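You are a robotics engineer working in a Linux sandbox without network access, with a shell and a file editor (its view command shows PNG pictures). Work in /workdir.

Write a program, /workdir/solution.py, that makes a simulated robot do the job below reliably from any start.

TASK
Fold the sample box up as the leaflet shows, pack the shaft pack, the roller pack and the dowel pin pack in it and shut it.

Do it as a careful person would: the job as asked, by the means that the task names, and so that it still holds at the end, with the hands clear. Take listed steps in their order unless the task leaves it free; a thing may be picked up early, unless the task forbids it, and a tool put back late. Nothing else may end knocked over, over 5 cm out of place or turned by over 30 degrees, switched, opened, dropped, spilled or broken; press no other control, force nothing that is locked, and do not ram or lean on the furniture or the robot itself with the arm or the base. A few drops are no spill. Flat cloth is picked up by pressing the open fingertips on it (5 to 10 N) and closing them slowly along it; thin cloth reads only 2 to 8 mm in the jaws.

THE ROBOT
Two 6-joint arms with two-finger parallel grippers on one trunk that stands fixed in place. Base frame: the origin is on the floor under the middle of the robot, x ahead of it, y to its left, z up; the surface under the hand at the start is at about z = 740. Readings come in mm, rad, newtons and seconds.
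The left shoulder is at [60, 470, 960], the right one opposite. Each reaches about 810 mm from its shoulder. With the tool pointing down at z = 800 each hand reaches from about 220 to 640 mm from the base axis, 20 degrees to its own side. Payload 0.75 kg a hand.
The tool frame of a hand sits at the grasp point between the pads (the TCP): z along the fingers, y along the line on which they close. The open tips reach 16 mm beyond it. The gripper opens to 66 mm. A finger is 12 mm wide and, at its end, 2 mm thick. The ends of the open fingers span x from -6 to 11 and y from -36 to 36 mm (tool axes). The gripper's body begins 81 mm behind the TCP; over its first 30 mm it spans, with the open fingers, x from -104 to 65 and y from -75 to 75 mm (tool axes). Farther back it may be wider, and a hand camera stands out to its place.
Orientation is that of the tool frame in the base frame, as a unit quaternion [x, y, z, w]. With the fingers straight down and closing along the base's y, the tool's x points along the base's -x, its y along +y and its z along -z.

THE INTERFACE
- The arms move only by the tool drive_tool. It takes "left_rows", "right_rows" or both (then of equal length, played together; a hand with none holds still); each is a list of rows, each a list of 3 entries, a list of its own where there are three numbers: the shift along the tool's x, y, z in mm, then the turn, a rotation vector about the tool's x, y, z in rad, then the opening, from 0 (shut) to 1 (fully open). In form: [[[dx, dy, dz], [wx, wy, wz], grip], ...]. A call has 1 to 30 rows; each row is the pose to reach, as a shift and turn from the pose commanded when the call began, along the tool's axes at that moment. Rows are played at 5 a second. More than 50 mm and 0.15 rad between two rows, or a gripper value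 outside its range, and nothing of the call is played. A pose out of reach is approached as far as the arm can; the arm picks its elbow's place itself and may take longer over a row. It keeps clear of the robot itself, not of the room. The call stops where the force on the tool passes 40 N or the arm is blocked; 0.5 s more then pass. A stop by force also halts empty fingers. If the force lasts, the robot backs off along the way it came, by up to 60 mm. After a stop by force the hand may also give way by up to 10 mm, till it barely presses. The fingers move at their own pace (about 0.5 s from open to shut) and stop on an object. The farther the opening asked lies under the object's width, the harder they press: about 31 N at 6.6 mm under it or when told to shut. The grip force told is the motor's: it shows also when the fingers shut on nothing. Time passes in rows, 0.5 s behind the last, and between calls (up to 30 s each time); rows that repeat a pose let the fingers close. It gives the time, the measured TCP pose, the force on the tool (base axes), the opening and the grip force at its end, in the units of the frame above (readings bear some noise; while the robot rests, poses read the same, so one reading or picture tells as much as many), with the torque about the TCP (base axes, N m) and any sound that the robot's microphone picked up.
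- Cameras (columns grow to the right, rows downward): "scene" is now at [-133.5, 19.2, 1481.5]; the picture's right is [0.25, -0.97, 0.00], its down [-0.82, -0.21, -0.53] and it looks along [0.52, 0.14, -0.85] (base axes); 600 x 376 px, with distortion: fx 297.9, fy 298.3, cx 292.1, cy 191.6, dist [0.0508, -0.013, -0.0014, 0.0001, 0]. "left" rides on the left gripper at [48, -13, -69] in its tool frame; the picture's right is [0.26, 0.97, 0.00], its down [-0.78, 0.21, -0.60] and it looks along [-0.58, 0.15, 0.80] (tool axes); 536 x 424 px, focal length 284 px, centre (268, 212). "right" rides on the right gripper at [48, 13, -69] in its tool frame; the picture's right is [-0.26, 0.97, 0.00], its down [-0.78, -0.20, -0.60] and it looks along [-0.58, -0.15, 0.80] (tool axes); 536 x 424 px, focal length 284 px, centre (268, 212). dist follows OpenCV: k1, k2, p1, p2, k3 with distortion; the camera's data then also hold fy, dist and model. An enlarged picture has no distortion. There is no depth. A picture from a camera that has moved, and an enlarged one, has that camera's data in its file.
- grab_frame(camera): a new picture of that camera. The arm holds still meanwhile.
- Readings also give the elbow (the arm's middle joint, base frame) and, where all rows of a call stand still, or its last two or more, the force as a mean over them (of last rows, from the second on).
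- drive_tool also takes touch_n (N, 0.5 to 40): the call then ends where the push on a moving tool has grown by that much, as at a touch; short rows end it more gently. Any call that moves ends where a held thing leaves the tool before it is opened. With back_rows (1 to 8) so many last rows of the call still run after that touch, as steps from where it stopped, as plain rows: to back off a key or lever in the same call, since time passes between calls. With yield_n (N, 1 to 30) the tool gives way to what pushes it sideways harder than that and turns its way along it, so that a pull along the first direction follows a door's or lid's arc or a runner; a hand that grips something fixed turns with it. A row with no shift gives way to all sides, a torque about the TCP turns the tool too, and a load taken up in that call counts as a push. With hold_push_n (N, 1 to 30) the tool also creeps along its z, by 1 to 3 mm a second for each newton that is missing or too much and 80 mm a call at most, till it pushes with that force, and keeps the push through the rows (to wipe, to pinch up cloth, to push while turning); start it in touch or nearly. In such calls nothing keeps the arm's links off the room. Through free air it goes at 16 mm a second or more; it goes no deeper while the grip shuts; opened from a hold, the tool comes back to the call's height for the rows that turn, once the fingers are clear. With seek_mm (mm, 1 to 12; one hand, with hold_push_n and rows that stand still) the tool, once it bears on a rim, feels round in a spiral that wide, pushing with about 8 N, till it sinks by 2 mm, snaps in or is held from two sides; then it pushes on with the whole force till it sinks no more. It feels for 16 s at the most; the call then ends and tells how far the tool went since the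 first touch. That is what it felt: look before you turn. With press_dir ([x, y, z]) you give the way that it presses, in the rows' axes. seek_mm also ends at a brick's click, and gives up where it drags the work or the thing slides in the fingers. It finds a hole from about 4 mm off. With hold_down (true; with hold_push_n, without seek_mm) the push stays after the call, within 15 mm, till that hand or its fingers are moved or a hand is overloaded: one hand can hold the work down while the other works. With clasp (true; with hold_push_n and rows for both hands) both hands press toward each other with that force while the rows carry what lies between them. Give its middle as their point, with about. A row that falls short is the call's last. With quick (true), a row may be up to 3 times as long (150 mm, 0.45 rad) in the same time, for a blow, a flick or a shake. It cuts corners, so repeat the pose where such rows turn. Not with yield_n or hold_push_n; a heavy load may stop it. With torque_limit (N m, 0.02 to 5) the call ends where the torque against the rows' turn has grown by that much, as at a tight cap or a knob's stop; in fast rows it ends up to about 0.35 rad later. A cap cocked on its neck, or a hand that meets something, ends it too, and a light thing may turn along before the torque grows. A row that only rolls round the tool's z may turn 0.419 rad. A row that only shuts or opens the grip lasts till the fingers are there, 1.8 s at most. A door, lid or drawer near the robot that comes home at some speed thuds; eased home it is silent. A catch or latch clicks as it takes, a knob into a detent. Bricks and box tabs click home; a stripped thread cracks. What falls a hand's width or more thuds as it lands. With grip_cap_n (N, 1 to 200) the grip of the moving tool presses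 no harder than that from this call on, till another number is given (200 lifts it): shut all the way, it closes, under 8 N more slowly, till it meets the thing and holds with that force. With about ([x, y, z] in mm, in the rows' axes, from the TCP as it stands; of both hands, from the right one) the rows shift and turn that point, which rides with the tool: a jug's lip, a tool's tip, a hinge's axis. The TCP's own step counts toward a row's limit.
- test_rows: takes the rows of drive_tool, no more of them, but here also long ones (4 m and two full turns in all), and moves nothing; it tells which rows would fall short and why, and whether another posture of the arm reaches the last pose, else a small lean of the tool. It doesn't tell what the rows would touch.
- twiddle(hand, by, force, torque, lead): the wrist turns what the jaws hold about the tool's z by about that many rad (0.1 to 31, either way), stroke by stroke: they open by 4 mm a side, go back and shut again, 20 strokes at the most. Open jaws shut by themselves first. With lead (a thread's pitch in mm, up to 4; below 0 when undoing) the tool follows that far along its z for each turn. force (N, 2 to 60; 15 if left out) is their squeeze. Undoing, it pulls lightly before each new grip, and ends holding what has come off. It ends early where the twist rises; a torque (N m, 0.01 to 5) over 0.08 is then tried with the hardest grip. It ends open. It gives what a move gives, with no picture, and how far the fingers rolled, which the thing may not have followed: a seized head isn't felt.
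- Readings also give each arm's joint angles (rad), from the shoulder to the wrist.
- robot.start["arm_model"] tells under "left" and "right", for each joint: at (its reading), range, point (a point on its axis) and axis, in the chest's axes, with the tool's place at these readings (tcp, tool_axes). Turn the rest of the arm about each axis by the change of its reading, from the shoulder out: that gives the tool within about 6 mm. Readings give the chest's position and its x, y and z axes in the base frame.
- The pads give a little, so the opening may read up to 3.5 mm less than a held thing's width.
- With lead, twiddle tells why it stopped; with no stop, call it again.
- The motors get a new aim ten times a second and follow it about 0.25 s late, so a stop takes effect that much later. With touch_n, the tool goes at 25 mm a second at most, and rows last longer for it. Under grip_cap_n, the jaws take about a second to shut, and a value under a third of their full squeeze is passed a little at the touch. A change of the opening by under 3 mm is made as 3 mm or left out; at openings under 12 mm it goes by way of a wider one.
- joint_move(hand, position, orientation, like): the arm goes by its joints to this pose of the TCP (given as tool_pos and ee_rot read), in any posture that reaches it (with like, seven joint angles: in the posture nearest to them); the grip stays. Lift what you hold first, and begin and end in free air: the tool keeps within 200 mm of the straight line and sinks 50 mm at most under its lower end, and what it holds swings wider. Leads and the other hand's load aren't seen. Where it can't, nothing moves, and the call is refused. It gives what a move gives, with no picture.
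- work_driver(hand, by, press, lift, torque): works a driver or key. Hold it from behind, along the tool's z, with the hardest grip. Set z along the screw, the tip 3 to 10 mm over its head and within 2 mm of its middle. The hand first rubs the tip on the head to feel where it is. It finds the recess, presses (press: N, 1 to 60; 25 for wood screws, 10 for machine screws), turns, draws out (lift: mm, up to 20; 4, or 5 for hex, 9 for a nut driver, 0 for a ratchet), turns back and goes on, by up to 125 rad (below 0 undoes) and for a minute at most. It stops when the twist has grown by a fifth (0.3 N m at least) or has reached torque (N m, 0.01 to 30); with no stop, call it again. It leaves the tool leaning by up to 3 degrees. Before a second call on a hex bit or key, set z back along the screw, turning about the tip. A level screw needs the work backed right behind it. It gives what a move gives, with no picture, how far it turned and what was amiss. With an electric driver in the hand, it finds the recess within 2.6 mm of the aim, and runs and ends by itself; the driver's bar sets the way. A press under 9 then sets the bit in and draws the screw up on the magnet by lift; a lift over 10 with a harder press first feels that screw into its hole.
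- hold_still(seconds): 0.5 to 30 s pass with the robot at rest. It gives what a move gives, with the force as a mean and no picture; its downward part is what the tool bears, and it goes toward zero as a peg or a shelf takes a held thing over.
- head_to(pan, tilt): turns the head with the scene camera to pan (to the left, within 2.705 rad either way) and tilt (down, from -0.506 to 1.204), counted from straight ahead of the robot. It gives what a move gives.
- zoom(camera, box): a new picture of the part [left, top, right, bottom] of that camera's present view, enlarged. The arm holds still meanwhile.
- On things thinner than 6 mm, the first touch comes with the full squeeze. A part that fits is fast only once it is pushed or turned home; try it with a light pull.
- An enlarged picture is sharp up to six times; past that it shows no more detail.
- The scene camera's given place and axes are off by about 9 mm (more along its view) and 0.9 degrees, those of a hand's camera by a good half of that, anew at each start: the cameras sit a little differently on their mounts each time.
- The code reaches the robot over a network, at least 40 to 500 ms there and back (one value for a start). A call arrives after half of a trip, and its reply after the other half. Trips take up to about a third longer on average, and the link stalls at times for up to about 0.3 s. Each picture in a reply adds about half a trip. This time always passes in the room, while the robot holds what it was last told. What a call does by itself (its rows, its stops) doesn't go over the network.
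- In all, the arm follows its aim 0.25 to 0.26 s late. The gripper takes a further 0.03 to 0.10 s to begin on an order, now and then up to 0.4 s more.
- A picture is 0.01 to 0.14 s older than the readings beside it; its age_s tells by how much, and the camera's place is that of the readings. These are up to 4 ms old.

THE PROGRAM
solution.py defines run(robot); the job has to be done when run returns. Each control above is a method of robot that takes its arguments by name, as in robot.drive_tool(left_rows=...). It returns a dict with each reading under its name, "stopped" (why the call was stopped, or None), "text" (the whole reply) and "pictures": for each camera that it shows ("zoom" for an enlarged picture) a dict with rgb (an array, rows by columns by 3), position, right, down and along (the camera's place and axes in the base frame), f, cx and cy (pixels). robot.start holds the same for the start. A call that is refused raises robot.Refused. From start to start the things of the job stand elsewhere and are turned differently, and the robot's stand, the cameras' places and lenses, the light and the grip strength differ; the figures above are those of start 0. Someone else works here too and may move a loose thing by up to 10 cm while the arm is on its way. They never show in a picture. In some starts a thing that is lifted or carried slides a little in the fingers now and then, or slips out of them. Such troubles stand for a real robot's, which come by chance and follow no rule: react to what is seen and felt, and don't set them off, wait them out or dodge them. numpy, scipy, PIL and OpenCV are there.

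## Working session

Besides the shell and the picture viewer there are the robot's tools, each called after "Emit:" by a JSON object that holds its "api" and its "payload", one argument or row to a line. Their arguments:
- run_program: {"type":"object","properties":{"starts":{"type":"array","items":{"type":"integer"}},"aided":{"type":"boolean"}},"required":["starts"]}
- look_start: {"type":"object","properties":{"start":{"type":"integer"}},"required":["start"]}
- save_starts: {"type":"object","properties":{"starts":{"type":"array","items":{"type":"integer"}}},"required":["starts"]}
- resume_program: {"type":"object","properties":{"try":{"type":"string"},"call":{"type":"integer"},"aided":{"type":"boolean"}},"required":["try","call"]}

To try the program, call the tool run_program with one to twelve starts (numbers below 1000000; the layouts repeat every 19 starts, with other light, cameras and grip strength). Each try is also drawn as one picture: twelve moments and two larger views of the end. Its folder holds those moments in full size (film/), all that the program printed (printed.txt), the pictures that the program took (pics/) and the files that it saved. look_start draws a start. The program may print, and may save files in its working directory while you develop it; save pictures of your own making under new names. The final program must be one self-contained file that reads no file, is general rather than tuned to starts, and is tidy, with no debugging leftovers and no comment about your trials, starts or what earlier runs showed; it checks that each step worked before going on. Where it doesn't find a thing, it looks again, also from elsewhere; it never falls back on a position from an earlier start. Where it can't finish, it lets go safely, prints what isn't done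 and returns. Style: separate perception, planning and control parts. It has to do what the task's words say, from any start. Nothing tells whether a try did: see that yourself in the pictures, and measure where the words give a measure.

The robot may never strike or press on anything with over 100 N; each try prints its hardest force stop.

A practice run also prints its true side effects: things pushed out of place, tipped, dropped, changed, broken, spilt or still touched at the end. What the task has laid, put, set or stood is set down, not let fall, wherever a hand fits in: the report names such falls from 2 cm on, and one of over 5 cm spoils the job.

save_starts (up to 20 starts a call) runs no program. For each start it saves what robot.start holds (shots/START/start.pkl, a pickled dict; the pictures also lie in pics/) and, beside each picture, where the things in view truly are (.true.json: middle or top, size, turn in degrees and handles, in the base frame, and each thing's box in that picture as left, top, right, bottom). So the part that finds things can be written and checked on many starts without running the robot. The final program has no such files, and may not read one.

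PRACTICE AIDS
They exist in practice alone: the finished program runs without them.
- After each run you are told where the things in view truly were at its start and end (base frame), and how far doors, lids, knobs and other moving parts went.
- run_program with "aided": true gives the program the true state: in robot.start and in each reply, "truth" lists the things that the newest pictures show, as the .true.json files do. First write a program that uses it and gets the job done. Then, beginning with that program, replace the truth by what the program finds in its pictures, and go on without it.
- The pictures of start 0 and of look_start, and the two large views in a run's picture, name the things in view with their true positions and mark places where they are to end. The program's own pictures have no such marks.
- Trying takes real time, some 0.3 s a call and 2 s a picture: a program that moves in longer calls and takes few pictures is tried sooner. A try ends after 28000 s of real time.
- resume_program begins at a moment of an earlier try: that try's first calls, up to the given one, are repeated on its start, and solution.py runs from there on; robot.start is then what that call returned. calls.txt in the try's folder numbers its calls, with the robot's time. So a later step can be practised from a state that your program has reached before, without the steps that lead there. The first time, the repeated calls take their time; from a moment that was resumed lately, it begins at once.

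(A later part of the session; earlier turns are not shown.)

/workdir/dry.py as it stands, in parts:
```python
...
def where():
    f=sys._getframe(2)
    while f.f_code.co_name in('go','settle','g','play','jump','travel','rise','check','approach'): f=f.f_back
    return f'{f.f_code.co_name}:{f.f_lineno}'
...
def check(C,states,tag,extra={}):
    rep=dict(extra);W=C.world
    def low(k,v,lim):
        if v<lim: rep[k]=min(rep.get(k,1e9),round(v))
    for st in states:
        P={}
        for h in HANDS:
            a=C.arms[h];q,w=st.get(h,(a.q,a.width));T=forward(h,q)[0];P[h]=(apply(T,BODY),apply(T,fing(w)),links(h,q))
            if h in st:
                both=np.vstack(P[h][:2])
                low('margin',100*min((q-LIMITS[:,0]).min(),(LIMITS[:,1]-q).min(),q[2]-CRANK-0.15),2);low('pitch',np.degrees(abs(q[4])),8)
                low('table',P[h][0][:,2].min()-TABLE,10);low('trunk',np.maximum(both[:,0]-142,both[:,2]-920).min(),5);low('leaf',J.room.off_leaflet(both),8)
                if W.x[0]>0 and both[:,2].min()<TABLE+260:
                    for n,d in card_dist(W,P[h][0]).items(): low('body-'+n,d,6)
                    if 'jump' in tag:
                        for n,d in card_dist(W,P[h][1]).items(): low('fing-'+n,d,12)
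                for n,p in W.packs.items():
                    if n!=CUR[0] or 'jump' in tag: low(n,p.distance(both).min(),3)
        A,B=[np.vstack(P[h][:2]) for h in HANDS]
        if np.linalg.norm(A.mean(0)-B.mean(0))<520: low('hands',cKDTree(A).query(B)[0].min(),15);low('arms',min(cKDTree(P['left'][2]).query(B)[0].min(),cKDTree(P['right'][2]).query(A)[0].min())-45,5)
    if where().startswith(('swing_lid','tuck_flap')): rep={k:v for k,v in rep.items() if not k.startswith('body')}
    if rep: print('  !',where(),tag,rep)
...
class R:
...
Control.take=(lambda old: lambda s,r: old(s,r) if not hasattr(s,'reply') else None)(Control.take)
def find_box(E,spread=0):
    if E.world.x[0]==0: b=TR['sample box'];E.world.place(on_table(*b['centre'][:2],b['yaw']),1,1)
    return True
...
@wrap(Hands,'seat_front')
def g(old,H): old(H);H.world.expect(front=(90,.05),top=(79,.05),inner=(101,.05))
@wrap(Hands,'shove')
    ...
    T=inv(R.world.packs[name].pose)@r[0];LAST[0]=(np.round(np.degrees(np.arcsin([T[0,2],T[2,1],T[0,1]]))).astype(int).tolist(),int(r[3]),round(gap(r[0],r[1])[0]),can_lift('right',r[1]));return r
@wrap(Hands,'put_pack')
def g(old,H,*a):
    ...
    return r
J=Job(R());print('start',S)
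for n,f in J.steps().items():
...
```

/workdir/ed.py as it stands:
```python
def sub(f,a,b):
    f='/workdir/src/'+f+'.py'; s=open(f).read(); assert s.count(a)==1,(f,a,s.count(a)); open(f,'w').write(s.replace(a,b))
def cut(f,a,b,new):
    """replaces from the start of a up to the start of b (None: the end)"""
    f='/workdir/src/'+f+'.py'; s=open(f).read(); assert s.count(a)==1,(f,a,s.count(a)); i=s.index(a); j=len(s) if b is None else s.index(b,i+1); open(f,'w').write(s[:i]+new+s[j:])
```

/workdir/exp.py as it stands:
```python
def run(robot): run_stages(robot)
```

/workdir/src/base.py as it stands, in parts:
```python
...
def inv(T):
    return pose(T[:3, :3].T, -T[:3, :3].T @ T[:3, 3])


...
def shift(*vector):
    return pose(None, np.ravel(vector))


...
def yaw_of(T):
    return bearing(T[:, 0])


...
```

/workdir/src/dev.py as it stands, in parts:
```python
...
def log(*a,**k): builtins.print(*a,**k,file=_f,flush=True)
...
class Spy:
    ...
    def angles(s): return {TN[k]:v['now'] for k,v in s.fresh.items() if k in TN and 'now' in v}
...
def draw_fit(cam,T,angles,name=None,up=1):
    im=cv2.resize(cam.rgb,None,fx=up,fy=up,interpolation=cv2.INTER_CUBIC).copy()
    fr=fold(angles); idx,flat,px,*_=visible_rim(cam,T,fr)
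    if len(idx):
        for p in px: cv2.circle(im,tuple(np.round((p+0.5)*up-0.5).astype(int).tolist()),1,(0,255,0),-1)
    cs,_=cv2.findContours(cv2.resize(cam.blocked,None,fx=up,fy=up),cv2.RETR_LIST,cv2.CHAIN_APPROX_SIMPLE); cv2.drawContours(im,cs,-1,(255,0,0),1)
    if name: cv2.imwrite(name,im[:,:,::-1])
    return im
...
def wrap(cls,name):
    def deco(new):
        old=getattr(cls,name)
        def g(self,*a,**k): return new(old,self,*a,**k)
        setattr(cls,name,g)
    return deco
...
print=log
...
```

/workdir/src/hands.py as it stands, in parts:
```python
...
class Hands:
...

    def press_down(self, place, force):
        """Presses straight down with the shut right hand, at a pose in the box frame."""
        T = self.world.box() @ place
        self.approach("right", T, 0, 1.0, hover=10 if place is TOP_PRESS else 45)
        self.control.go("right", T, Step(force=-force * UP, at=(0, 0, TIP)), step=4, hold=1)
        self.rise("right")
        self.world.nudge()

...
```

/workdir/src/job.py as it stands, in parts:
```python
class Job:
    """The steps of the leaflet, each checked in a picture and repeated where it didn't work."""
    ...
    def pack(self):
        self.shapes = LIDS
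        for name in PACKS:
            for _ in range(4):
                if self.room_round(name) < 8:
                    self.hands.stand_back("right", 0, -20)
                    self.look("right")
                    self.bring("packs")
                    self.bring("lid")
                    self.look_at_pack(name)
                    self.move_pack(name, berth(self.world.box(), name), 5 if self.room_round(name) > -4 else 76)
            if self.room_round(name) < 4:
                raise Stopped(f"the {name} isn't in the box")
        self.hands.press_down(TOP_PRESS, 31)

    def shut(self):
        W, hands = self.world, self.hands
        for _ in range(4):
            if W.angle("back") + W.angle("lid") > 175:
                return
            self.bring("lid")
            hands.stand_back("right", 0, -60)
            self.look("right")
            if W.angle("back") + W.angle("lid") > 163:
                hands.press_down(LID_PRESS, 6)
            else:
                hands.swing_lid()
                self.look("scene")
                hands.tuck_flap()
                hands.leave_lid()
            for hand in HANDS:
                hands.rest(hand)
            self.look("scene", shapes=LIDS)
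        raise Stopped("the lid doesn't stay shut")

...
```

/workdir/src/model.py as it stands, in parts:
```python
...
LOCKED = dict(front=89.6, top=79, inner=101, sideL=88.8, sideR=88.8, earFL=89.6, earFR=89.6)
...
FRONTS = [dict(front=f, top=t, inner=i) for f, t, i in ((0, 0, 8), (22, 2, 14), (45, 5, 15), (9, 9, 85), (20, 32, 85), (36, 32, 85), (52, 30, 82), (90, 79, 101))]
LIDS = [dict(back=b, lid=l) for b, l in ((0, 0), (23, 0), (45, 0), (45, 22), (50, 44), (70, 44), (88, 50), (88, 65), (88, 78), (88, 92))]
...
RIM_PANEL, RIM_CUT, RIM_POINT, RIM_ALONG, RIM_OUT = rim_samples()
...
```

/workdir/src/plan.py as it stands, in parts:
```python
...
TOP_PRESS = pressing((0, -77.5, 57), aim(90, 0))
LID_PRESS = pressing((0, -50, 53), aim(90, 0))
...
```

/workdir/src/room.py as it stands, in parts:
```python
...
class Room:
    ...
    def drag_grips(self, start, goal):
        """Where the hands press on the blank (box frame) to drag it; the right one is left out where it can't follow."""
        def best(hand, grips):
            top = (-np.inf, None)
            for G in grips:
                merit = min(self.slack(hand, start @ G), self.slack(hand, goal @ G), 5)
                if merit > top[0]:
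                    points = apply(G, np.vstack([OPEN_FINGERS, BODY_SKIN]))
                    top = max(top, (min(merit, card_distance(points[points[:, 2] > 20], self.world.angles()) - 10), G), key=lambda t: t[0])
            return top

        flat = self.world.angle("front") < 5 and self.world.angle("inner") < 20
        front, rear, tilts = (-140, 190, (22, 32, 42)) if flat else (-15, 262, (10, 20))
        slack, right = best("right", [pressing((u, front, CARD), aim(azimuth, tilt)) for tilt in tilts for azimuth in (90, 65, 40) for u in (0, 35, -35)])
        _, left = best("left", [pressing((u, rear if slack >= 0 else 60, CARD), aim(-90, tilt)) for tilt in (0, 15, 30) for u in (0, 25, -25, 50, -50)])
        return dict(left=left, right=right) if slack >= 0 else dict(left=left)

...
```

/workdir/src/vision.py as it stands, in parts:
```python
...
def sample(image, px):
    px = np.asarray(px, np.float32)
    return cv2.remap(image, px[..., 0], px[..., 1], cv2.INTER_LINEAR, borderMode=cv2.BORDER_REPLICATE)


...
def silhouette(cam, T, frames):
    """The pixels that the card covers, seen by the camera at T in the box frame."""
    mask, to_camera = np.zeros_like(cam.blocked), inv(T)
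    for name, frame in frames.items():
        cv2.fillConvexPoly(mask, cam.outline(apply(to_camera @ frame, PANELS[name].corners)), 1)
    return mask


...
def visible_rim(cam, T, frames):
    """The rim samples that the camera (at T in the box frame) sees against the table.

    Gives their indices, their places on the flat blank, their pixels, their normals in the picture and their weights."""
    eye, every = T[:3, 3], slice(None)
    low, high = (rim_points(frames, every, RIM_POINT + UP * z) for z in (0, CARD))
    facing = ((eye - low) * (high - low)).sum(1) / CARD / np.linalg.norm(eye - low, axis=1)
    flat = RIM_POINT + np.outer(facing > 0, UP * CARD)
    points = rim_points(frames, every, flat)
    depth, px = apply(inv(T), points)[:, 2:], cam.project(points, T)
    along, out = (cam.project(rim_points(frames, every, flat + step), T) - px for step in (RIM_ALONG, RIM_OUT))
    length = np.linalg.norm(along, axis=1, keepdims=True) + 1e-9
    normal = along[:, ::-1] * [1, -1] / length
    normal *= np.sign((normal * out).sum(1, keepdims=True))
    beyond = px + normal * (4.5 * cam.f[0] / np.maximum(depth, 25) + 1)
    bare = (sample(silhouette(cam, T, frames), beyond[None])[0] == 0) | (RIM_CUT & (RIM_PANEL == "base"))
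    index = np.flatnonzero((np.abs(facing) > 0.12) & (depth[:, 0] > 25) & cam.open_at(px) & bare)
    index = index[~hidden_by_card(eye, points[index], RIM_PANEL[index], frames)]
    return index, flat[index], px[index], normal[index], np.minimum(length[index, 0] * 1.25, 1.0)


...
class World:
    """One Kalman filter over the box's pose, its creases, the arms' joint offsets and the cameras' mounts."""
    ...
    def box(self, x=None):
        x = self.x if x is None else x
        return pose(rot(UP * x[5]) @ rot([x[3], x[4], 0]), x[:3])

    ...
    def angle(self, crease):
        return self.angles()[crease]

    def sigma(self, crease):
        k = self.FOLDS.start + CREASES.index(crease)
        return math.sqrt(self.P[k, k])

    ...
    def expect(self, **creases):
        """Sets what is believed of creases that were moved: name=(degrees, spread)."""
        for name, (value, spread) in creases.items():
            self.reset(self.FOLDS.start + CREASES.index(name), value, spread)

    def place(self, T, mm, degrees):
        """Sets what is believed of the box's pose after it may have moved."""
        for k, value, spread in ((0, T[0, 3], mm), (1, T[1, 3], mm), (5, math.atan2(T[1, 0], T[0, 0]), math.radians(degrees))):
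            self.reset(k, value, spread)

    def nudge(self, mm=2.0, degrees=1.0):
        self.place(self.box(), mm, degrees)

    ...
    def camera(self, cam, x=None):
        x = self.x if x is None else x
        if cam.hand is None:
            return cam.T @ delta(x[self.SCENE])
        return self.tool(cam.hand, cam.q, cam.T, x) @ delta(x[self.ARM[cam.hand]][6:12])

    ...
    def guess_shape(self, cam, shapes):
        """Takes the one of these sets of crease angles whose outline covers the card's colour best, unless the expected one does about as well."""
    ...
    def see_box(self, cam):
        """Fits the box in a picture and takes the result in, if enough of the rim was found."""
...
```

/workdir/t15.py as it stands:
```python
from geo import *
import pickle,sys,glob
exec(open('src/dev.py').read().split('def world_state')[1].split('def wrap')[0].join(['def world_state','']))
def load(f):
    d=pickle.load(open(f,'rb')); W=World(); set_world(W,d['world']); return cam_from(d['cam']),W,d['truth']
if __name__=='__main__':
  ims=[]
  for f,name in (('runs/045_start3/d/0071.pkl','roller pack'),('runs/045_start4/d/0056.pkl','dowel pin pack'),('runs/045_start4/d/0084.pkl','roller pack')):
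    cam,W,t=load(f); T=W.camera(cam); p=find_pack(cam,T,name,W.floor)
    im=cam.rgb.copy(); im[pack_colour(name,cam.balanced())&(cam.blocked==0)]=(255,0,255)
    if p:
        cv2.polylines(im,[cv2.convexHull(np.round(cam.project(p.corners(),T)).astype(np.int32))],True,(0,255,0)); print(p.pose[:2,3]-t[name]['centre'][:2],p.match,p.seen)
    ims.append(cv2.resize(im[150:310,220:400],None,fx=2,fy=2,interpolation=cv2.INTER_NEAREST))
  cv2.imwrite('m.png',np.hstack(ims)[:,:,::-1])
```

```bash
cd /workdir && python3 - <<'E'
from ed import *
sub('hands','''    def press_down(self, place, force):''','''    def press_down(self, place, hover, force):''')
sub('hands','''hover=10 if place is TOP_PRESS else 45)''','''hover)''')
sub('job','press_down(TOP_PRESS, 31)','press_down(TOP_PRESS, hover=10, force=31)')
sub('job','press_down(LID_PRESS, 6)','press_down(LID_PRESS, hover=48, force=6)')
s=open('dry.py').read()
s=s.replace('''def find_box(E,spread=0):
    if E.world.x[0]==0:''','''def find_box(E,*a):
    if E.world.x[1]==0:''').replace("if W.x[0]>0 and","if W.x[1]!=0 and")
s=s.replace("def g(old,H): old(H);H.world.expect(front=(90,.05),top=(79,.05),inner=(101,.05))","def g(old,H,n): old(H,n);SEAT[0]+=1;return SEAT[0]>int(os.environ.get('FAIL',0))\nSEAT=[0]")
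s=s.replace("wrap(Hands,'put_pack')","wrap(Hands,'release_pack')")
s=s.replace("J=Job(R())","""@wrap(Hands,'roll_front')
def g(old,H):
    old(H)
    if H.world.angle('front')<80: H.world.place(shift(-25,30,0)@H.world.box(),1,1)
J=Job(R())""")
open('dry.py','w').write(s)
E
./mk exp.py; FAIL=1 ./dr 10 5 | cut -c1-150
```

```text
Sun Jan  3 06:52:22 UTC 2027
start 10
  unsurveyed {'left': 0, 'right': 1}
  move dow [258, -245, -124] -> [280, -284, 0] ([16, 0, 0], 66, 0, np.True_)
  move rol [481, -209, 160] -> [475, -277, 0] ([0, 0, 0], 66, 0, np.True_)
  move sha [576, -216, 97] -> [538, -349, 0] ([0, 0, 0], 66, 90, np.True_)
  stand [405, 5, 0] ['sideL', 'back ears', 'front ears', 'front'] 10 2s
  stand [403, 3, 3] ['front'] 12 0s
  drag [379, 37, 0] [406, -1, 3] ['left']
  stand [367, -52, 0] ['packs', 'lid'] 16 1s
  sim s 1000
start 5
  unsurveyed {'left': 0, 'right': 1}
  move dow [251, -273, -162] -> [280, -284, 0] ([8, 0, 0], 66, 0, np.True_)
  move rol [259, -85, -133] -> [379, -277, 0] ([8, 0, 0], 66, 0, np.True_)
  move sha [411, -79, -54] -> [526, -274, 0] ([0, 0, 0], 66, 0, np.True_)
  stand [320, 196, 9] ['sideR'] 16 0s
  stand [427, 53, 21] ['sideL'] 16 1s
  stand [387, -46, 4] ['back ears'] 4 1s
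  ! drag:1682 go left+right {'body-earFR': -1}
  stand [393, 13, 8] ['front'] 8 0s
  stand [393, 13, 8] ['front'] 8 0s
  drag [368, 42, 8] [396, 10, 8] ['left']
  stand [401, -77, 0] ['wingL', 'flap', 'packs', 'lid'] 16 1s
  sim s 1130
```

```bash
cd /workdir && python3 - <<'E'
from ed import *
sub('room','(-15, 262, (10, 20))','(30, 262, (10, 20))')
E
./mk exp.py; FAIL=1 ./dr 10 | cut -c1-150 | tail -4; LAST=look_round ./dr 3 >/dev/null; python3 - <<'E'
# offline check of find_box + guess_shape on stored scene pictures
from t15 import *
for f,sh in (('runs/049_start5/d/0767.pkl',LIDS),('runs/049_start0/d/0680.pkl',LIDS),('runs/055_start5/d/0786.pkl',LIDS),('runs/049_start10/d/0394.pkl',FRONTS),('runs/049_start10/d/0293.pkl',FRONTS),('runs/049_start10/d/0353.pkl',FRONTS),('runs/049_start10/d/0253.pkl',FRONTS),('runs/049_start10/d/0263.pkl',FRONTS)):
  for first in (None,sh[1],sh[-1]):
    cam,W,t=load(f)
    if sh is LIDS: W.expect(**{k:(v,.05) for k,v in LOCKED.items()},flap=(88,8))
    if first: W.expect(**{k:(v,1) for k,v in first.items()})
    W.guess_shape(cam,sh); g=[round(W.angle(k)) for k in sh[0]]; fit=W.see_box(cam)
    print(f[9:-4] if not first else '',g,fit and (round(float(fit['score']),2),round(fit['surprise'])),[round(W.angle(k)) for k in sh[0]],end=' ')
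  print([v['now'] for k,v in t.items() if k in(('front wall','wall top','inner wall') if sh is FRONTS else ('lid','back wall'))])
E
```

```text
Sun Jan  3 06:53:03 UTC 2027
  stand [405, 5, 0] ['sideL', 'back ears', 'front ears', 'front'] 10 2s
  stand [403, 3, 3] ['front'] 12 0s
  stand [366, -50, 3] ['packs', 'lid'] 16 0s
  sim s 1005
start5/d/0767 [88, 78] (0.87, 4) [83, 84]  [88, 78] (0.87, 4) [83, 84]  [88, 78] (0.87, 4) [83, 84] []
start0/d/0680 [89, 90] (0.8, 2) [86, 92]  [88, 92] (0.8, 2) [86, 92]  [88, 92] (0.8, 2) [86, 92] []
start5/d/0786 [88, 92] (0.88, 2) [82, 95]  [88, 92] (0.88, 2) [82, 95]  [88, 92] (0.88, 2) [82, 95] [92.6, 87.6]
start10/d/0394 [90, 80, 99] (0.86, 19) [89, 81, 99]  [90, 79, 101] (0.86, 19) [89, 80, 101]  [90, 79, 101] (0.86, 19) [89, 80, 101] [80.0, 89.6, 99.1]
start10/d/0293 [48, 29, 80] (0.9, 7) [50, 37, 74]  [52, 30, 82] (0.9, 7) [50, 37, 75]  [52, 30, 82] (0.9, 7) [50, 37, 75] [29.1, 80.1, 52.1]
start10/d/0353 [19, 43, 74] (0.89, 14) [16, 38, 83]  [20, 32, 85] (0.89, 13) [17, 34, 87]  [20, 32, 85] (0.89, 13) [17, 34, 87] [34.0, 85.6]
start10/d/0253 [22, 2, 11] (0.92, 1) [20, 5, 11]  [22, 2, 14] (0.92, 1) [20, 4, 12]  [22, 2, 14] (0.92, 1) [20, 4, 12] [15.4, 1.4, 21.7]
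start10/d/0263 [10, 6, 80] (0.9, 1) [6, 6, 80]  [9, 9, 85] (0.9, 1) [6, 9, 85]  [9, 9, 85] (0.9, 1) [6, 9, 85] [85.1, 9.5, 8.6]
```

```bash
cd /workdir && python3 - <<'E'
from t15 import *
exec('def draw_fit'+open('src/dev.py').read().split('def draw_fit')[1].split('def world_state')[0])
ims=[]
for f,e in (('runs/055_start5/d/0786.pkl',dict(back=(87.6,.05),lid=(92.6,.05),flap=(87,.05))),('runs/055_start5/d/0754.pkl',{})):
    cam,W,t=load(f); W.expect(**{k:(v,.05) for k,v in LOCKED.items()},**e); W.nudge(3,1); a=W.x[:2].copy(); fit=W.see_box(cam)
    print(a,W.x[:2],yaw_of(W.box()),fit['score'],fit['surprise'],{k:round(v) for k,v in W.angles().items()})
    ims.append(draw_fit(cam,inv(W.box())@W.camera(cam),W.angles(),up=2)[40:720,300:900])
cv2.imwrite('m.png',np.hstack(ims)[:,:,::-1])
E
```

```text
[ 434.4 -102.7] [ 434.6 -101.7] 7.279465838833668 0.8347794128920782 3.909603168295973 {'base': 0, 'front': 90, 'top': 79, 'inner': 101, 'back': 88, 'lid': 93, 'flap': 87, 'sideR': 89, 'earBR': 81, 'earFR': 90, 'wingR': 93, 'sideL': 89, 'earBL': 85, 'earFL': 90, 'wingL': 93}
[ 431.9 -101. ] [ 434.7 -102.7] 6.86510307758482 0.8801439082827254 1.872562917548541 {'base': 0, 'front': 90, 'top': 79, 'inner': 101, 'back': 90, 'lid': 53, 'flap': 63, 'sideR': 89, 'earBR': 81, 'earFR': 90, 'wingR': 93, 'sideL': 89, 'earBL': 84, 'earFL': 90, 'wingL': 93}
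```

View /workdir/m.png

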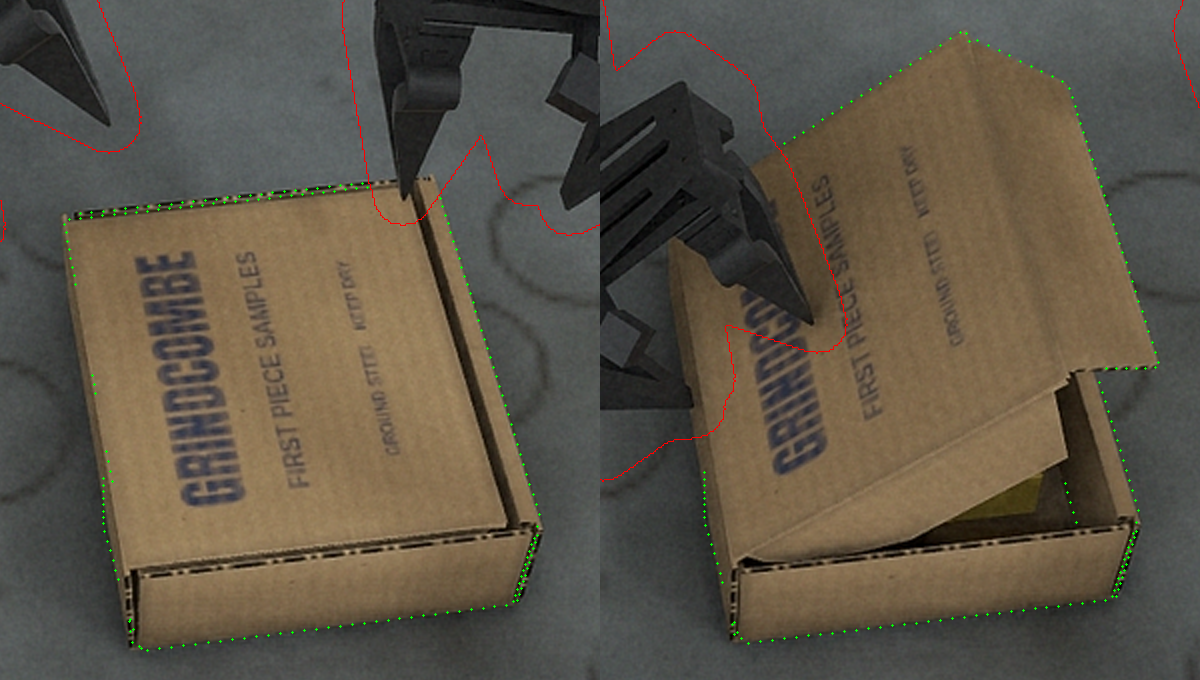

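```bash
cd /workdir && python3 - <<'E'
from ed import *
cut('vision','''    beyond = px + normal * (4.5''','''    index = np.flatnonzero((np.abs(facing)''','''    beyond = px + normal * (4.5 * cam.f[0] / np.maximum(depth, 25) + 1)
    far, near = sample(silhouette(cam, T, frames), [beyond, px + 2 * normal]) == 0
    bare = np.where(RIM_CUT, far | (RIM_PANEL == "base"), far & near)
''')
E
cat > t22.py <<'E'
from t15 import *
for f,sh in (('runs/049_start5/d/0767.pkl',LIDS),('runs/049_start0/d/0680.pkl',LIDS),('runs/055_start5/d/0786.pkl',LIDS),('runs/049_start10/d/0721.pkl',LIDS)):
    cam,W,t=load(f)
    W.expect(**{k:(v,.05) for k,v in LOCKED.items()},flap=(88,8),earBL=(89.5,.05),earBR=(89.5,.05)); W.nudge()
    W.guess_shape(cam,sh); g=[round(W.angle(k)) for k in sh[0]]; fit=W.see_box(cam)
    print(f[9:-4],g,fit and (round(float(fit['score']),2),round(fit['count']),round(fit['surprise'])),[round(W.angle(k)) for k in sh[0]])
E
python3 t22.py; python3 t21.py new '049_*'
```

```text
start5/d/0767 [88, 78] (0.93, 104, 2) [87, 80]
start0/d/0680 [89, 90] (0.89, 90, 1) [89, 90]
start5/d/0786 [88, 92] (0.94, 97, 0) [88, 92]
start10/d/0721 [89, 90] (0.91, 100, 2) [89, 90]
264 nofit ['start0/d/0522.pkl', 'start0/d/0534.pkl', 'start10/d/0289.pkl', 'start10/d/0349.pkl', 'start5/d/0767.pkl', 'start5/d/0769.pkl', 'start5/d/0774.pkl', 'start5/d/0776.pkl']
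score/count/z pct 1,10,50,90,99
 [[  0.7   0.8   0.9   0.9   1. ]
 [ 41.9  62.5 113.8 229.7 332.6]
 [  0.1   0.5   2.7  10.5  21.3]]
front 46 bias -1.3 rms 4.6 max 30 sig 1.3 | top 57 bias 0.3 rms 6.8 max 41 sig 3.5 | inner 64 bias -2.2 rms 4.9 max 22 sig 3.6 | back 33 bias 0.4 rms 1.2 max 3 sig 0.9 | lid 26 bias -0.3 rms 1.4 max 3 sig 1.1 | flap 94 bias -0.7 rms 1.5 max 5 sig 1.1 | sideR 88 bias -1.9 rms 2.4 max 7 sig 0.6 | wingR 65 bias -2.0 rms 2.1 max 5 sig 0.8 | sideL 72 bias -0.4 rms 2.0 max 4 sig 1.1 | wingL 63 bias 1.8 rms 3.4 max 9 sig 2.5 | 
```

```bash
cd /workdir && python3 - <<'E'
from t15 import *
import geo
exec('def draw_fit'+open('src/dev.py').read().split('def draw_fit')[1].split('def world_state')[0])
G=World.see_box.__globals__; old=G['fit_rim']
def f2(*a,**k):
    r=old(*a,**k); print(r['score'],r['count'],r['surprise'],np.round(r['y'],1)); return r
G['fit_rim']=f2
ims=[]
for f in ('runs/049_start0/d/0522.pkl','runs/049_start0/d/0534.pkl'):
    cam,W,t=load(f); W.expect(sideL=(88.7,.05),sideR=(88.7,.05)); fit=W.see_box(cam)
    print({k:(round(v),round(W.sigma(k),1)) for k,v in W.angles().items() if W.sigma(k)>.1},{k:v['now'] for k,v in t.items() if 'now' in v and ('lid' in k or 'back w' in k)})
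    ims.append(draw_fit(cam,inv(W.box())@W.camera(cam),W.angles()))
cv2.imwrite('m.png',np.hstack(ims)[:,:,::-1])
E
```

```text
0.0646145871557871 11.25472857724423 6.2092294880642855 [  3.3 -27.7  17.6   0.    0.    0.   -0.1  -0.   -1.    0.1   0.    0. ]
{'base': (23, 4.0), 'flap': (18, 1.2), 'earBR': (80, 2.7), 'wingR': (91, 0.9), 'earBL': (91, 4.7), 'wingL': (96, 5.0)} {'back wall': 23.7, 'left lid wing': 91.9, 'lid': -0.0, 'right lid wing': 92.0, 'lid flap': 18.8}
0.05223903297565392 12.557080057600162 2.2233816191996962 [-27.2 -24.1  15.4   0.    0.    0.    1.1   1.2   0.5   0.    0.    0.   -0. ]
{'back': (23, 6.0), 'lid': (0, 2.0), 'flap': (18, 1.2), 'earBR': (80, 2.7), 'wingR': (91, 0.9), 'earBL': (91, 4.7), 'wingL': (96, 5.0)} {'lid flap': 18.8, 'left lid wing': 91.9, 'lid': -0.2}
```

View /workdir/m.png

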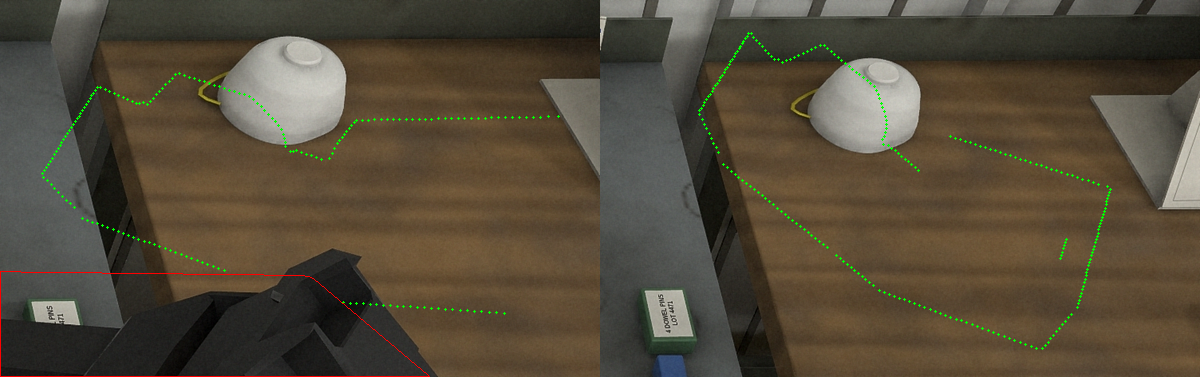

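```bash
cd /workdir && ./mk exp.py; cat > sm <<'E'
#!/bin/bash
# sm RUN: summary of mishaps per start
for d in /workdir/runs/$(printf %03d $1)_start*; do echo "## ${d##*_}: $(grep '^> ' $d/log.txt | awk '{k=$2; if($2=="lift_edge"||$2=="push_over"||$2=="fold_ear")k=substr($2,1,1)"."$3; n[k]++} END{for(k in n) if(n[k]>1&&k!="hold") printf "%s:%d ",k,n[k]}')"
grep "NOFIT\|RESHAPED\|NOT THERE\|Trying again\|EXTRA\|Error\|Stopped\|-> False\|^END" $d/log.txt | grep -v "^    raise" | sed -E 's/ (side|ear[BF])[LR]=[-0-9~\/]+//g; s/ +/ /g; s/\(the readings.*//; s/; the commanded.*//; s/hand out of reach, approached as far as the arm can/OOR/; s/the force on the tool passed its limit/force/' | cut -c1-${W:-140} | tail -${2:-10}; grep "^== " $d/log.txt | tail -1; done
E
chmod +x sm
```

```text
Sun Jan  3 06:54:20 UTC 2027
```

Emit:
{"api": "run_program", "payload": {
  "starts": [20,21,22,23],
  "aided": true
}}

```text
start 20: the program ran to its end; ended at 601 s after 392 calls; force stops 2, the hardest at 40 N; side effects: samples roll is still touched; samples inner is still touched; picture: runs/057_start20/film.png
truly, at the start (base frame, mm): sample box middle [453.0, 269.0, 741.0], turned 35.0 degrees; shaft pack middle [418.0, 27.0, 752.0], turned -8.0 degrees; sample box inside top [452.0, 271.0, 743.0], turned 35.0 degrees; roller pack middle [251.0, -64.0, 754.0], turned -20.0 degrees; dowel pin pack middle [434.0, -85.0, 750.0], turned -27.0 degrees; sample box back wall middle [391.0, 358.0, 741.0], turned to 0.0 degrees (shut 90.0, open 0.0); sample box right back ear middle [492.0, 428.0, 741.0], turned to 0.0 degrees (shut 90.0, open 0.0); sample box right side middle [554.0, 340.0, 741.0], turned to 0.0 degrees (shut 90.0, open 0.0); sample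 box lid middle [332.0, 442.0, 741.0], turned to -0.0 degrees (shut 90.0, open 0.0); sample box right lid wing middle [422.0, 510.0, 741.0], turned to 0.0 degrees (shut 90.0, open 0.0); sample box left front ear middle [414.0, 111.0, 742.0], turned to -0.0 degrees (shut 90.0, open 0.0); sample box left back ear middle [291.0, 287.0, 741.0], turned to 0.0 degrees (shut 90.0, open 0.0); sample box front wall middle [516.0, 181.0, 742.0], turned to -0.0 degrees (shut 90.0, open 0.0); sample box right front ear middle [616.0, 252.0, 742.0], turned to 0.0 degrees (shut 90.0, open 0.0); sample box left side middle [352.0, 199.0, 741.0], turned to -0.0 degrees (shut 90.0, open 0.0); sample box left lid wing middle [238.0, 380.0, 741.0], turned to 0.0 degrees (shut 90.0, open 0.0)
truly, at the end (base frame, mm): sample box middle [418.0, 2.0, 742.0], turned -2.0 degrees; shaft pack middle [544.0, -274.0, 752.0], turned -1.0 degrees; sample box inside top [418.0, 3.0, 743.0], turned -2.0 degrees; roller pack middle [285.0, -276.0, 754.0], turned 1.0 degrees; dowel pin pack middle [405.0, -283.0, 750.0], turned 0.0 degrees; sample box left front ear middle [347.0, -75.0, 769.0], turned to 89.6 degrees (shut 90.0, open 0.0); sample box wall top middle [415.0, -78.0, 797.0], turned to 49.9 degrees (shut 90.0, open 0.0); sample box inner wall middle [416.0, -57.0, 781.0], turned to 85.3 degrees (shut 90.0, open 0.0); sample box front wall middle [415.0, -80.0, 768.0], turned to 89.4 degrees (shut 90.0, open 0.0); sample box left side middle [320.0, 5.0, 768.0], turned to 87.1 degrees (shut 90.0, open 0.0); sample box right front ear middle [483.0, -79.0, 769.0], turned to 89.6 degrees (shut 90.0, open 0.0); sample box left back ear middle [352.0, 85.0, 769.0], turned to 84.0 degrees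 (shut 90.0, open 0.0); sample box right side middle [515.0, -1.0, 768.0], turned to 88.4 degrees (shut 90.0, open 0.0); sample box back wall middle [421.0, 110.0, 741.0], turned to -0.0 degrees (shut 90.0, open 0.0); sample box right back ear middle [488.0, 81.0, 769.0], turned to 84.1 degrees (shut 90.0, open 0.0); sample box left lid wing middle [312.0, 220.0, 742.0], turned to 0.0 degrees (shut 90.0, open 0.0)
truly, parts that move: sample box back wall turns from 90 (shut) to 0 (open) degrees: 0 at the start, -0.7 to 0.1 on the way, -0 at the end; sample box right back ear turns from 90 (shut) to 0 (open) degrees: 0 at the start, -72.5 to 161.8 on the way, 84.1 at the end; sample box right side turns from 90 (shut) to 0 (open) degrees: 0 at the start, 0 to 160.5 on the way, 88.4 at the end; sample box lid turns from 90 (shut) to 0 (open) degrees: -0 at the start, -0.1 to 0.1 on the way, 0 at the end; sample box right lid wing turns from 90 (shut) to 0 (open) degrees: 0 at the start, 0 to 0.1 on the way, 0.1 at the end; sample box left front ear turns from 90 (shut) to 0 (open) degrees: -0 at the start, -49.6 to 162.7 on the way, 89.6 at the end; sample box left back ear turns from 90 (shut) to 0 (open) degrees: 0 at the start, -49.6 to 160.4 on the way, 84 at the end; sample box front wall turns from 90 (shut) to 0 (open) degrees: -0 at the start, -0.1 to 90.6 on the way, 89.4 at the end

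start 21: the program ran to its end; ended at 1062 s after 634 calls; force stops 20, the hardest at 43 N; side effects: none; picture: runs/057_start21/film.png
truly, at the start (base frame, mm): sample box middle [326.0, 174.0, 741.0], turned 10.0 degrees; shaft pack middle [363.0, -95.0, 752.0], turned -4.0 degrees; sample box inside top [326.0, 176.0, 743.0], turned 10.0 degrees; roller pack middle [493.0, -212.0, 754.0], turned 82.0 degrees; dowel pin pack middle [573.0, -51.0, 750.0], turned -159.0 degrees; sample box back wall middle [308.0, 281.0, 741.0], turned to -0.0 degrees (shut 90.0, open 0.0); sample box right side middle [448.0, 194.0, 741.0], turned to 0.0 degrees (shut 90.0, open 0.0); sample box inner wall middle [354.0, 9.0, 741.0], turned to -0.0 degrees (shut 90.0, open 0.0); sample box right back ear middle [430.0, 300.0, 741.0], turned to 0.0 degrees (shut 90.0, open 0.0); sample box wall top middle [349.0, 38.0, 741.0], turned to -0.0 degrees (shut 90.0, open 0.0); sample box front wall middle [344.0, 67.0, 741.0], turned to -0.0 degrees (shut 90.0, open 0.0); sample box left side middle [205.0, 154.0, 741.0], turned to 0.0 degrees (shut 90.0, open 0.0); sample box lid middle [291.0, 382.0, 741.0], turned to 0.0 degrees (shut 90.0, open 0.0); sample box right front ear middle [465.0, 88.0, 741.0], turned to -0.0 degrees (shut 90.0, open 0.0); sample box left front ear middle [223.0, 47.0, 741.0], turned to -0.0 degrees (shut 90.0, open 0.0); sample box right lid wing middle [402.0, 404.0, 741.0], turned to 0.0 degrees (shut 90.0, open 0.0)
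truly, at the end (base frame, mm): sample box middle [400.0, 26.0, 742.0], turned 6.0 degrees; shaft pack middle [351.0, -276.0, 752.0], turned 0.0 degrees; sample box inside top [400.0, 27.0, 743.0], turned 6.0 degrees; roller pack middle [541.0, -280.0, 754.0], turned 0.0 degrees; dowel pin pack middle [532.0, -361.0, 750.0], turned 176.0 degrees; sample box back wall middle [389.0, 133.0, 742.0], turned to -0.2 degrees (shut 90.0, open 0.0); sample box right back ear middle [459.0, 113.0, 768.0], turned to 84.6 degrees (shut 90.0, open 0.0); sample box left back ear middle [317.0, 112.0, 769.0], turned to 56.6 degrees (shut 90.0, open 0.0); sample box left side middle [303.0, 15.0, 768.0], turned to 87.1 degrees (shut 90.0, open 0.0); sample box right side middle [496.0, 36.0, 768.0], turned to 90.1 degrees (shut 90.0, open 0.0); sample box left front ear middle [340.0, -62.0, 769.0], turned to 85.6 degrees (shut 90.0, open 0.0); sample box right front ear middle [475.0, -47.0, 768.0], turned to 86.4 degrees (shut 90.0, open 0.0); sample box front wall middle [411.0, -79.0, 754.0], turned to 27.0 degrees (shut 90.0, open 0.0); sample box inner wall middle [413.0, -93.0, 791.0], turned to 86.4 degrees (shut 90.0, open 0.0); sample box wall top middle [414.0, -105.0, 768.0], turned to 10.4 degrees (shut 90.0, open 0.0); sample box lid middle [378.0, 236.0, 741.0], turned to 0.1 degrees (shut 90.0, open 0.0)
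truly, parts that move: sample box back wall turns from 90 (shut) to 0 (open) degrees: -0 at the start, -0.4 to 14.4 on the way, -0.2 at the end; sample box right side turns from 90 (shut) to 0 (open) degrees: 0 at the start, 0 to 160.8 on the way, 90.1 at the end; sample box inner wall turns from 90 (shut) to 0 (open) degrees: -0 at the start, -0 to 154.5 on the way, 86.4 at the end; sample box right back ear turns from 90 (shut) to 0 (open) degrees: 0 at the start, -72.7 to 161.2 on the way, 84.6 at the end; sample box wall top turns from 90 (shut) to 0 (open) degrees: -0 at the start, -4.1 to 25.5 on the way, 10.4 at the end; sample box front wall turns from 90 (shut) to 0 (open) degrees: -0 at the start, -2.3 to 57.8 on the way, 27 at the end; sample box left side turns from 90 (shut) to 0 (open) degrees: 0 at the start, 0 to 160.3 on the way, 87.1 at the end; sample box lid turns from 90 (shut) to 0 (open) degrees: 0 at the start, -0.1 to 0.5 on the way, 0.1 at the end

start 22: the program ran to its end; ended at 895 s after 572 calls; force stops 1, the hardest at 46 N; side effects: none; picture: runs/057_start22/film.png
truly, at the start (base frame, mm): sample box middle [385.0, 99.0, 741.0], turned -24.0 degrees; shaft pack middle [461.0, -165.0, 752.0], turned -92.0 degrees; sample box inside top [385.0, 101.0, 743.0], turned -24.0 degrees; roller pack middle [276.0, -150.0, 754.0], turned -6.0 degrees; dowel pin pack middle [228.0, -235.0, 750.0], turned -16.0 degrees; sample box left side middle [272.0, 149.0, 741.0], turned to 0.0 degrees (shut 90.0, open 0.0); sample box front wall middle [341.0, 0.0, 741.0], turned to -0.0 degrees (shut 90.0, open 0.0); sample box left front ear middle [229.0, 51.0, 741.0], turned to -0.0 degrees (shut 90.0, open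 0.0); sample box wall top middle [328.0, -27.0, 741.0], turned to -0.0 degrees (shut 90.0, open 0.0); sample box inner wall middle [317.0, -54.0, 741.0], turned to -0.0 degrees (shut 90.0, open 0.0); sample box right front ear middle [453.0, -49.0, 741.0], turned to -0.0 degrees (shut 90.0, open 0.0); sample box back wall middle [429.0, 198.0, 741.0], turned to -0.0 degrees (shut 90.0, open 0.0); sample box left back ear middle [316.0, 248.0, 741.0], turned to 0.0 degrees (shut 90.0, open 0.0); sample box right side middle [497.0, 49.0, 741.0], turned to 0.0 degrees (shut 90.0, open 0.0); sample box right back ear middle [541.0, 148.0, 741.0], turned to 0.0 degrees (shut 90.0, open 0.0); sample box lid middle [471.0, 292.0, 741.0], turned to 0.0 degrees (shut 90.0, open 0.0)
truly, at the end (base frame, mm): sample box middle [372.0, -51.0, 741.0], turned 1.0 degrees; dowel pin pack middle [404.0, -62.0, 753.0], turned 90.0 degrees
truly, parts that move: sample box left side turns from 90 (shut) to 0 (open) degrees: 0 at the start, 0 to 161.3 on the way, 89.5 at the end; sample box front wall turns from 90 (shut) to 0 (open) degrees: -0 at the start, -0.1 to 90.6 on the way, 89.6 at the end; sample box left front ear turns from 90 (shut) to 0 (open) degrees: -0 at the start, -77.6 to 161.9 on the way, 89.6 at the end; sample box wall top turns from 90 (shut) to 0 (open) degrees: -0 at the start, -0.1 to 80.9 on the way, 80 at the end; sample box inner wall turns from 90 (shut) to 0 (open) degrees: -0 at the start, -0 to 154.7 on the way, 99.1 at the end; sample box right front ear turns from 90 (shut) to 0 (open) degrees: -0 at the start, -76.8 to 160.9 on the way, 89.6 at the end; sample box back wall turns from 90 (shut) to 0 (open) degrees: -0 at the start, -1.4 to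 90.5 on the way, 87.6 at the end; sample box left back ear turns from 90 (shut) to 0 (open) degrees: 0 at the start, -73 to 159.7 on the way, 90 at the end

start 23: the program ran to its end; ended at 1077 s after 634 calls; force stops 1, the hardest at 46 N; side effects: none; picture: runs/057_start23/film.png
truly, at the start (base frame, mm): sample box middle [418.0, 340.0, 741.0], turned 24.0 degrees; shaft pack middle [355.0, -15.0, 752.0], turned 52.0 degrees; sample box inside top [418.0, 342.0, 743.0], turned 24.0 degrees; roller pack middle [518.0, 66.0, 754.0], turned 57.0 degrees; dowel pin pack middle [575.0, -43.0, 750.0], turned 76.0 degrees; sample box back wall middle [374.0, 439.0, 741.0], turned to -0.0 degrees (shut 90.0, open 0.0); sample box right back ear middle [487.0, 489.0, 741.0], turned to 0.0 degrees (shut 90.0, open 0.0); new wheel middle [530.0, -800.0, 756.0], turned -78.0 degrees; sample box right side middle [531.0, 390.0, 741.0], turned to 0.0 degrees (shut 90.0, open 0.0); sample box lid middle [333.0, 534.0, 741.0], turned to 0.0 degrees (shut 90.0, open 0.0); sample box left back ear middle [262.0, 389.0, 741.0], turned to 0.0 degrees (shut 90.0, open 0.0); sample box left side middle [306.0, 291.0, 741.0], turned to 0.0 degrees (shut 90.0, open 0.0); sample box right lid wing middle [434.0, 582.0, 741.0], turned to 0.0 degrees (shut 90.0, open 0.0); sample box front wall middle [462.0, 241.0, 741.0], turned to -0.0 degrees (shut 90.0, open 0.0); sample box left lid wing middle [229.0, 491.0, 741.0], turned to 0.0 degrees (shut 90.0, open 0.0); sample box right front ear middle [574.0, 292.0, 741.0], turned to -0.0 degrees (shut 90.0, open 0.0)
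truly, at the end (base frame, mm): sample box middle [410.0, -86.0, 741.0], turned 1.0 degrees; roller pack middle [376.0, -100.0, 757.0], turned -89.0 degrees; new wheel middle [530.0, -800.0, 756.0], turned -78.0 degrees
truly, parts that move: sample box back wall turns from 90 (shut) to 0 (open) degrees: -0 at the start, -0.7 to 90.5 on the way, 87.6 at the end; sample box right back ear turns from 90 (shut) to 0 (open) degrees: 0 at the start, -72.2 to 163.2 on the way, 90 at the end; sample box right side turns from 90 (shut) to 0 (open) degrees: 0 at the start, 0 to 160.2 on the way, 89.5 at the end; sample box lid turns from 90 (shut) to 0 (open) degrees: 0 at the start, -2 to 92.1 on the way, 92.1 at the end; sample box left back ear turns from 90 (shut) to 0 (open) degrees: 0 at the start, -73.5 to 159.6 on the way, 90 at the end; sample box left side turns from 90 (shut) to 0 (open) degrees: 0 at the start, 0 to 161.3 on the way, 89.5 at the end; sample box right lid wing turns from 90 (shut) to 0 (open) degrees: 0 at the start, 0 to 172 on the way, 97 at the end; sample box front wall turns from 90 (shut) to 0 (open) degrees: -0 at the start, -0.1 to 90.6 on the way, 89.5 at the end
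```

```bash
cd /workdir && ./sm 57
```

```text
## start20: drag:6 l.inner:2 p.sideL:2 l.sideR:2 take_pack:3 withdraw:2 p.sideR:2 lower_pack:3 l.sideL:2 
 EXTRA 242 ['stopped in row 2 (left hand): force at 40 N 
 #256 t=367 bend:2092 left NOFIT [418.4 6.7 -0.1] err=[-49.6 -3.3 -0.1]
 EXTRA 390 ['stopped in row 4 (left hand): force at 40 N 
Trying again, since the left wrist would have to swing round.
Trying again, since the left wrist would have to swing round.
<run_path>.Stopped: the left wrist would have to swing round
END 600.9 [416.0, 4.0, 741.0] 0.0 0 inner=84 top=9 front=9
== checkpoint fold_ears call 329 t=494.4
## start21: roll_front:6 drag:9 l.inner:4 l.sideR:2 take_pack:3 curl_front:2 seat_front:2 withdraw:2 p.sideR:2 lower_pack:3 
 -> False
 RESHAPED {'front': (52, 90), 'top': (30, 79), 'inner': (82, 101)}
 #599 t=1008 fold_front:2135 scene NOFIT [406.5 4.2 1.7] err=[ 5.5 -93.8 -1.3] front=90~8 top=79~12/10 inner=101~12/86
 RESHAPED {'front': (52, 9), 'top': (30, 9), 'inner': (82, 85)}
 EXTRA 621 ['stopped in row 2 (right hand): force at 40 N 
 EXTRA 624 ['stopped in row 2 (right hand): force at 41 N 
 #630 t=1058 fold_front:2135 scene NOFIT [400.8 -1.2 5.4] err=[ 0.8 -27.2 -0.6] front=52~8/27 top=30~12/10 inner=82~12/86
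 RESHAPED {'front': (52, 20), 'top': (30, 32), 'inner': (82, 85)}
<run_path>.Stopped: the tabs don't click into their slots
END 1057.6 [400.0, 26.0, 742.0] 6.0 0 front=27 inner=86 top=10
== checkpoint fold_ears call 255 t=431.0
## start22: drag:3 l.inner:2 p.sideL:2 take_pack:6 f.earBL:2 p.sideR:2 lower_pack:6 
 NOT THERE roller pack
 EXTRA 186 ['stopped in row 2 (left hand): force at 46 N 
 #203 t=293 fold_ears:2115 left NOFIT [417.6 165.3 -11.9] err=[-34.4 49.3 1.1]
 EXTRA 355 [('heard', 'click, click')]
END 894.7 [372.0, -51.0, 741.0] 1.0 0 
== checkpoint shut call 572 t=894.7
## start23: drag:5 l.inner:2 p.sideL:2 take_pack:7 f.earBL:2 p.sideR:2 lower_pack:7 
 EXTRA 194 ['stopped in row 2 (left hand): force at 46 N 
 #212 t=348 fold_ears:2115 left NOFIT [409.3 166.1 1.6] err=[-57.7 17.1 8.6]
 EXTRA 379 [('heard', 'click, click')]
 NOT THERE shaft pack
END 1077.0 [410.0, -86.0, 741.0] 1.0 0 
== checkpoint shut call 634 t=1077.0
```

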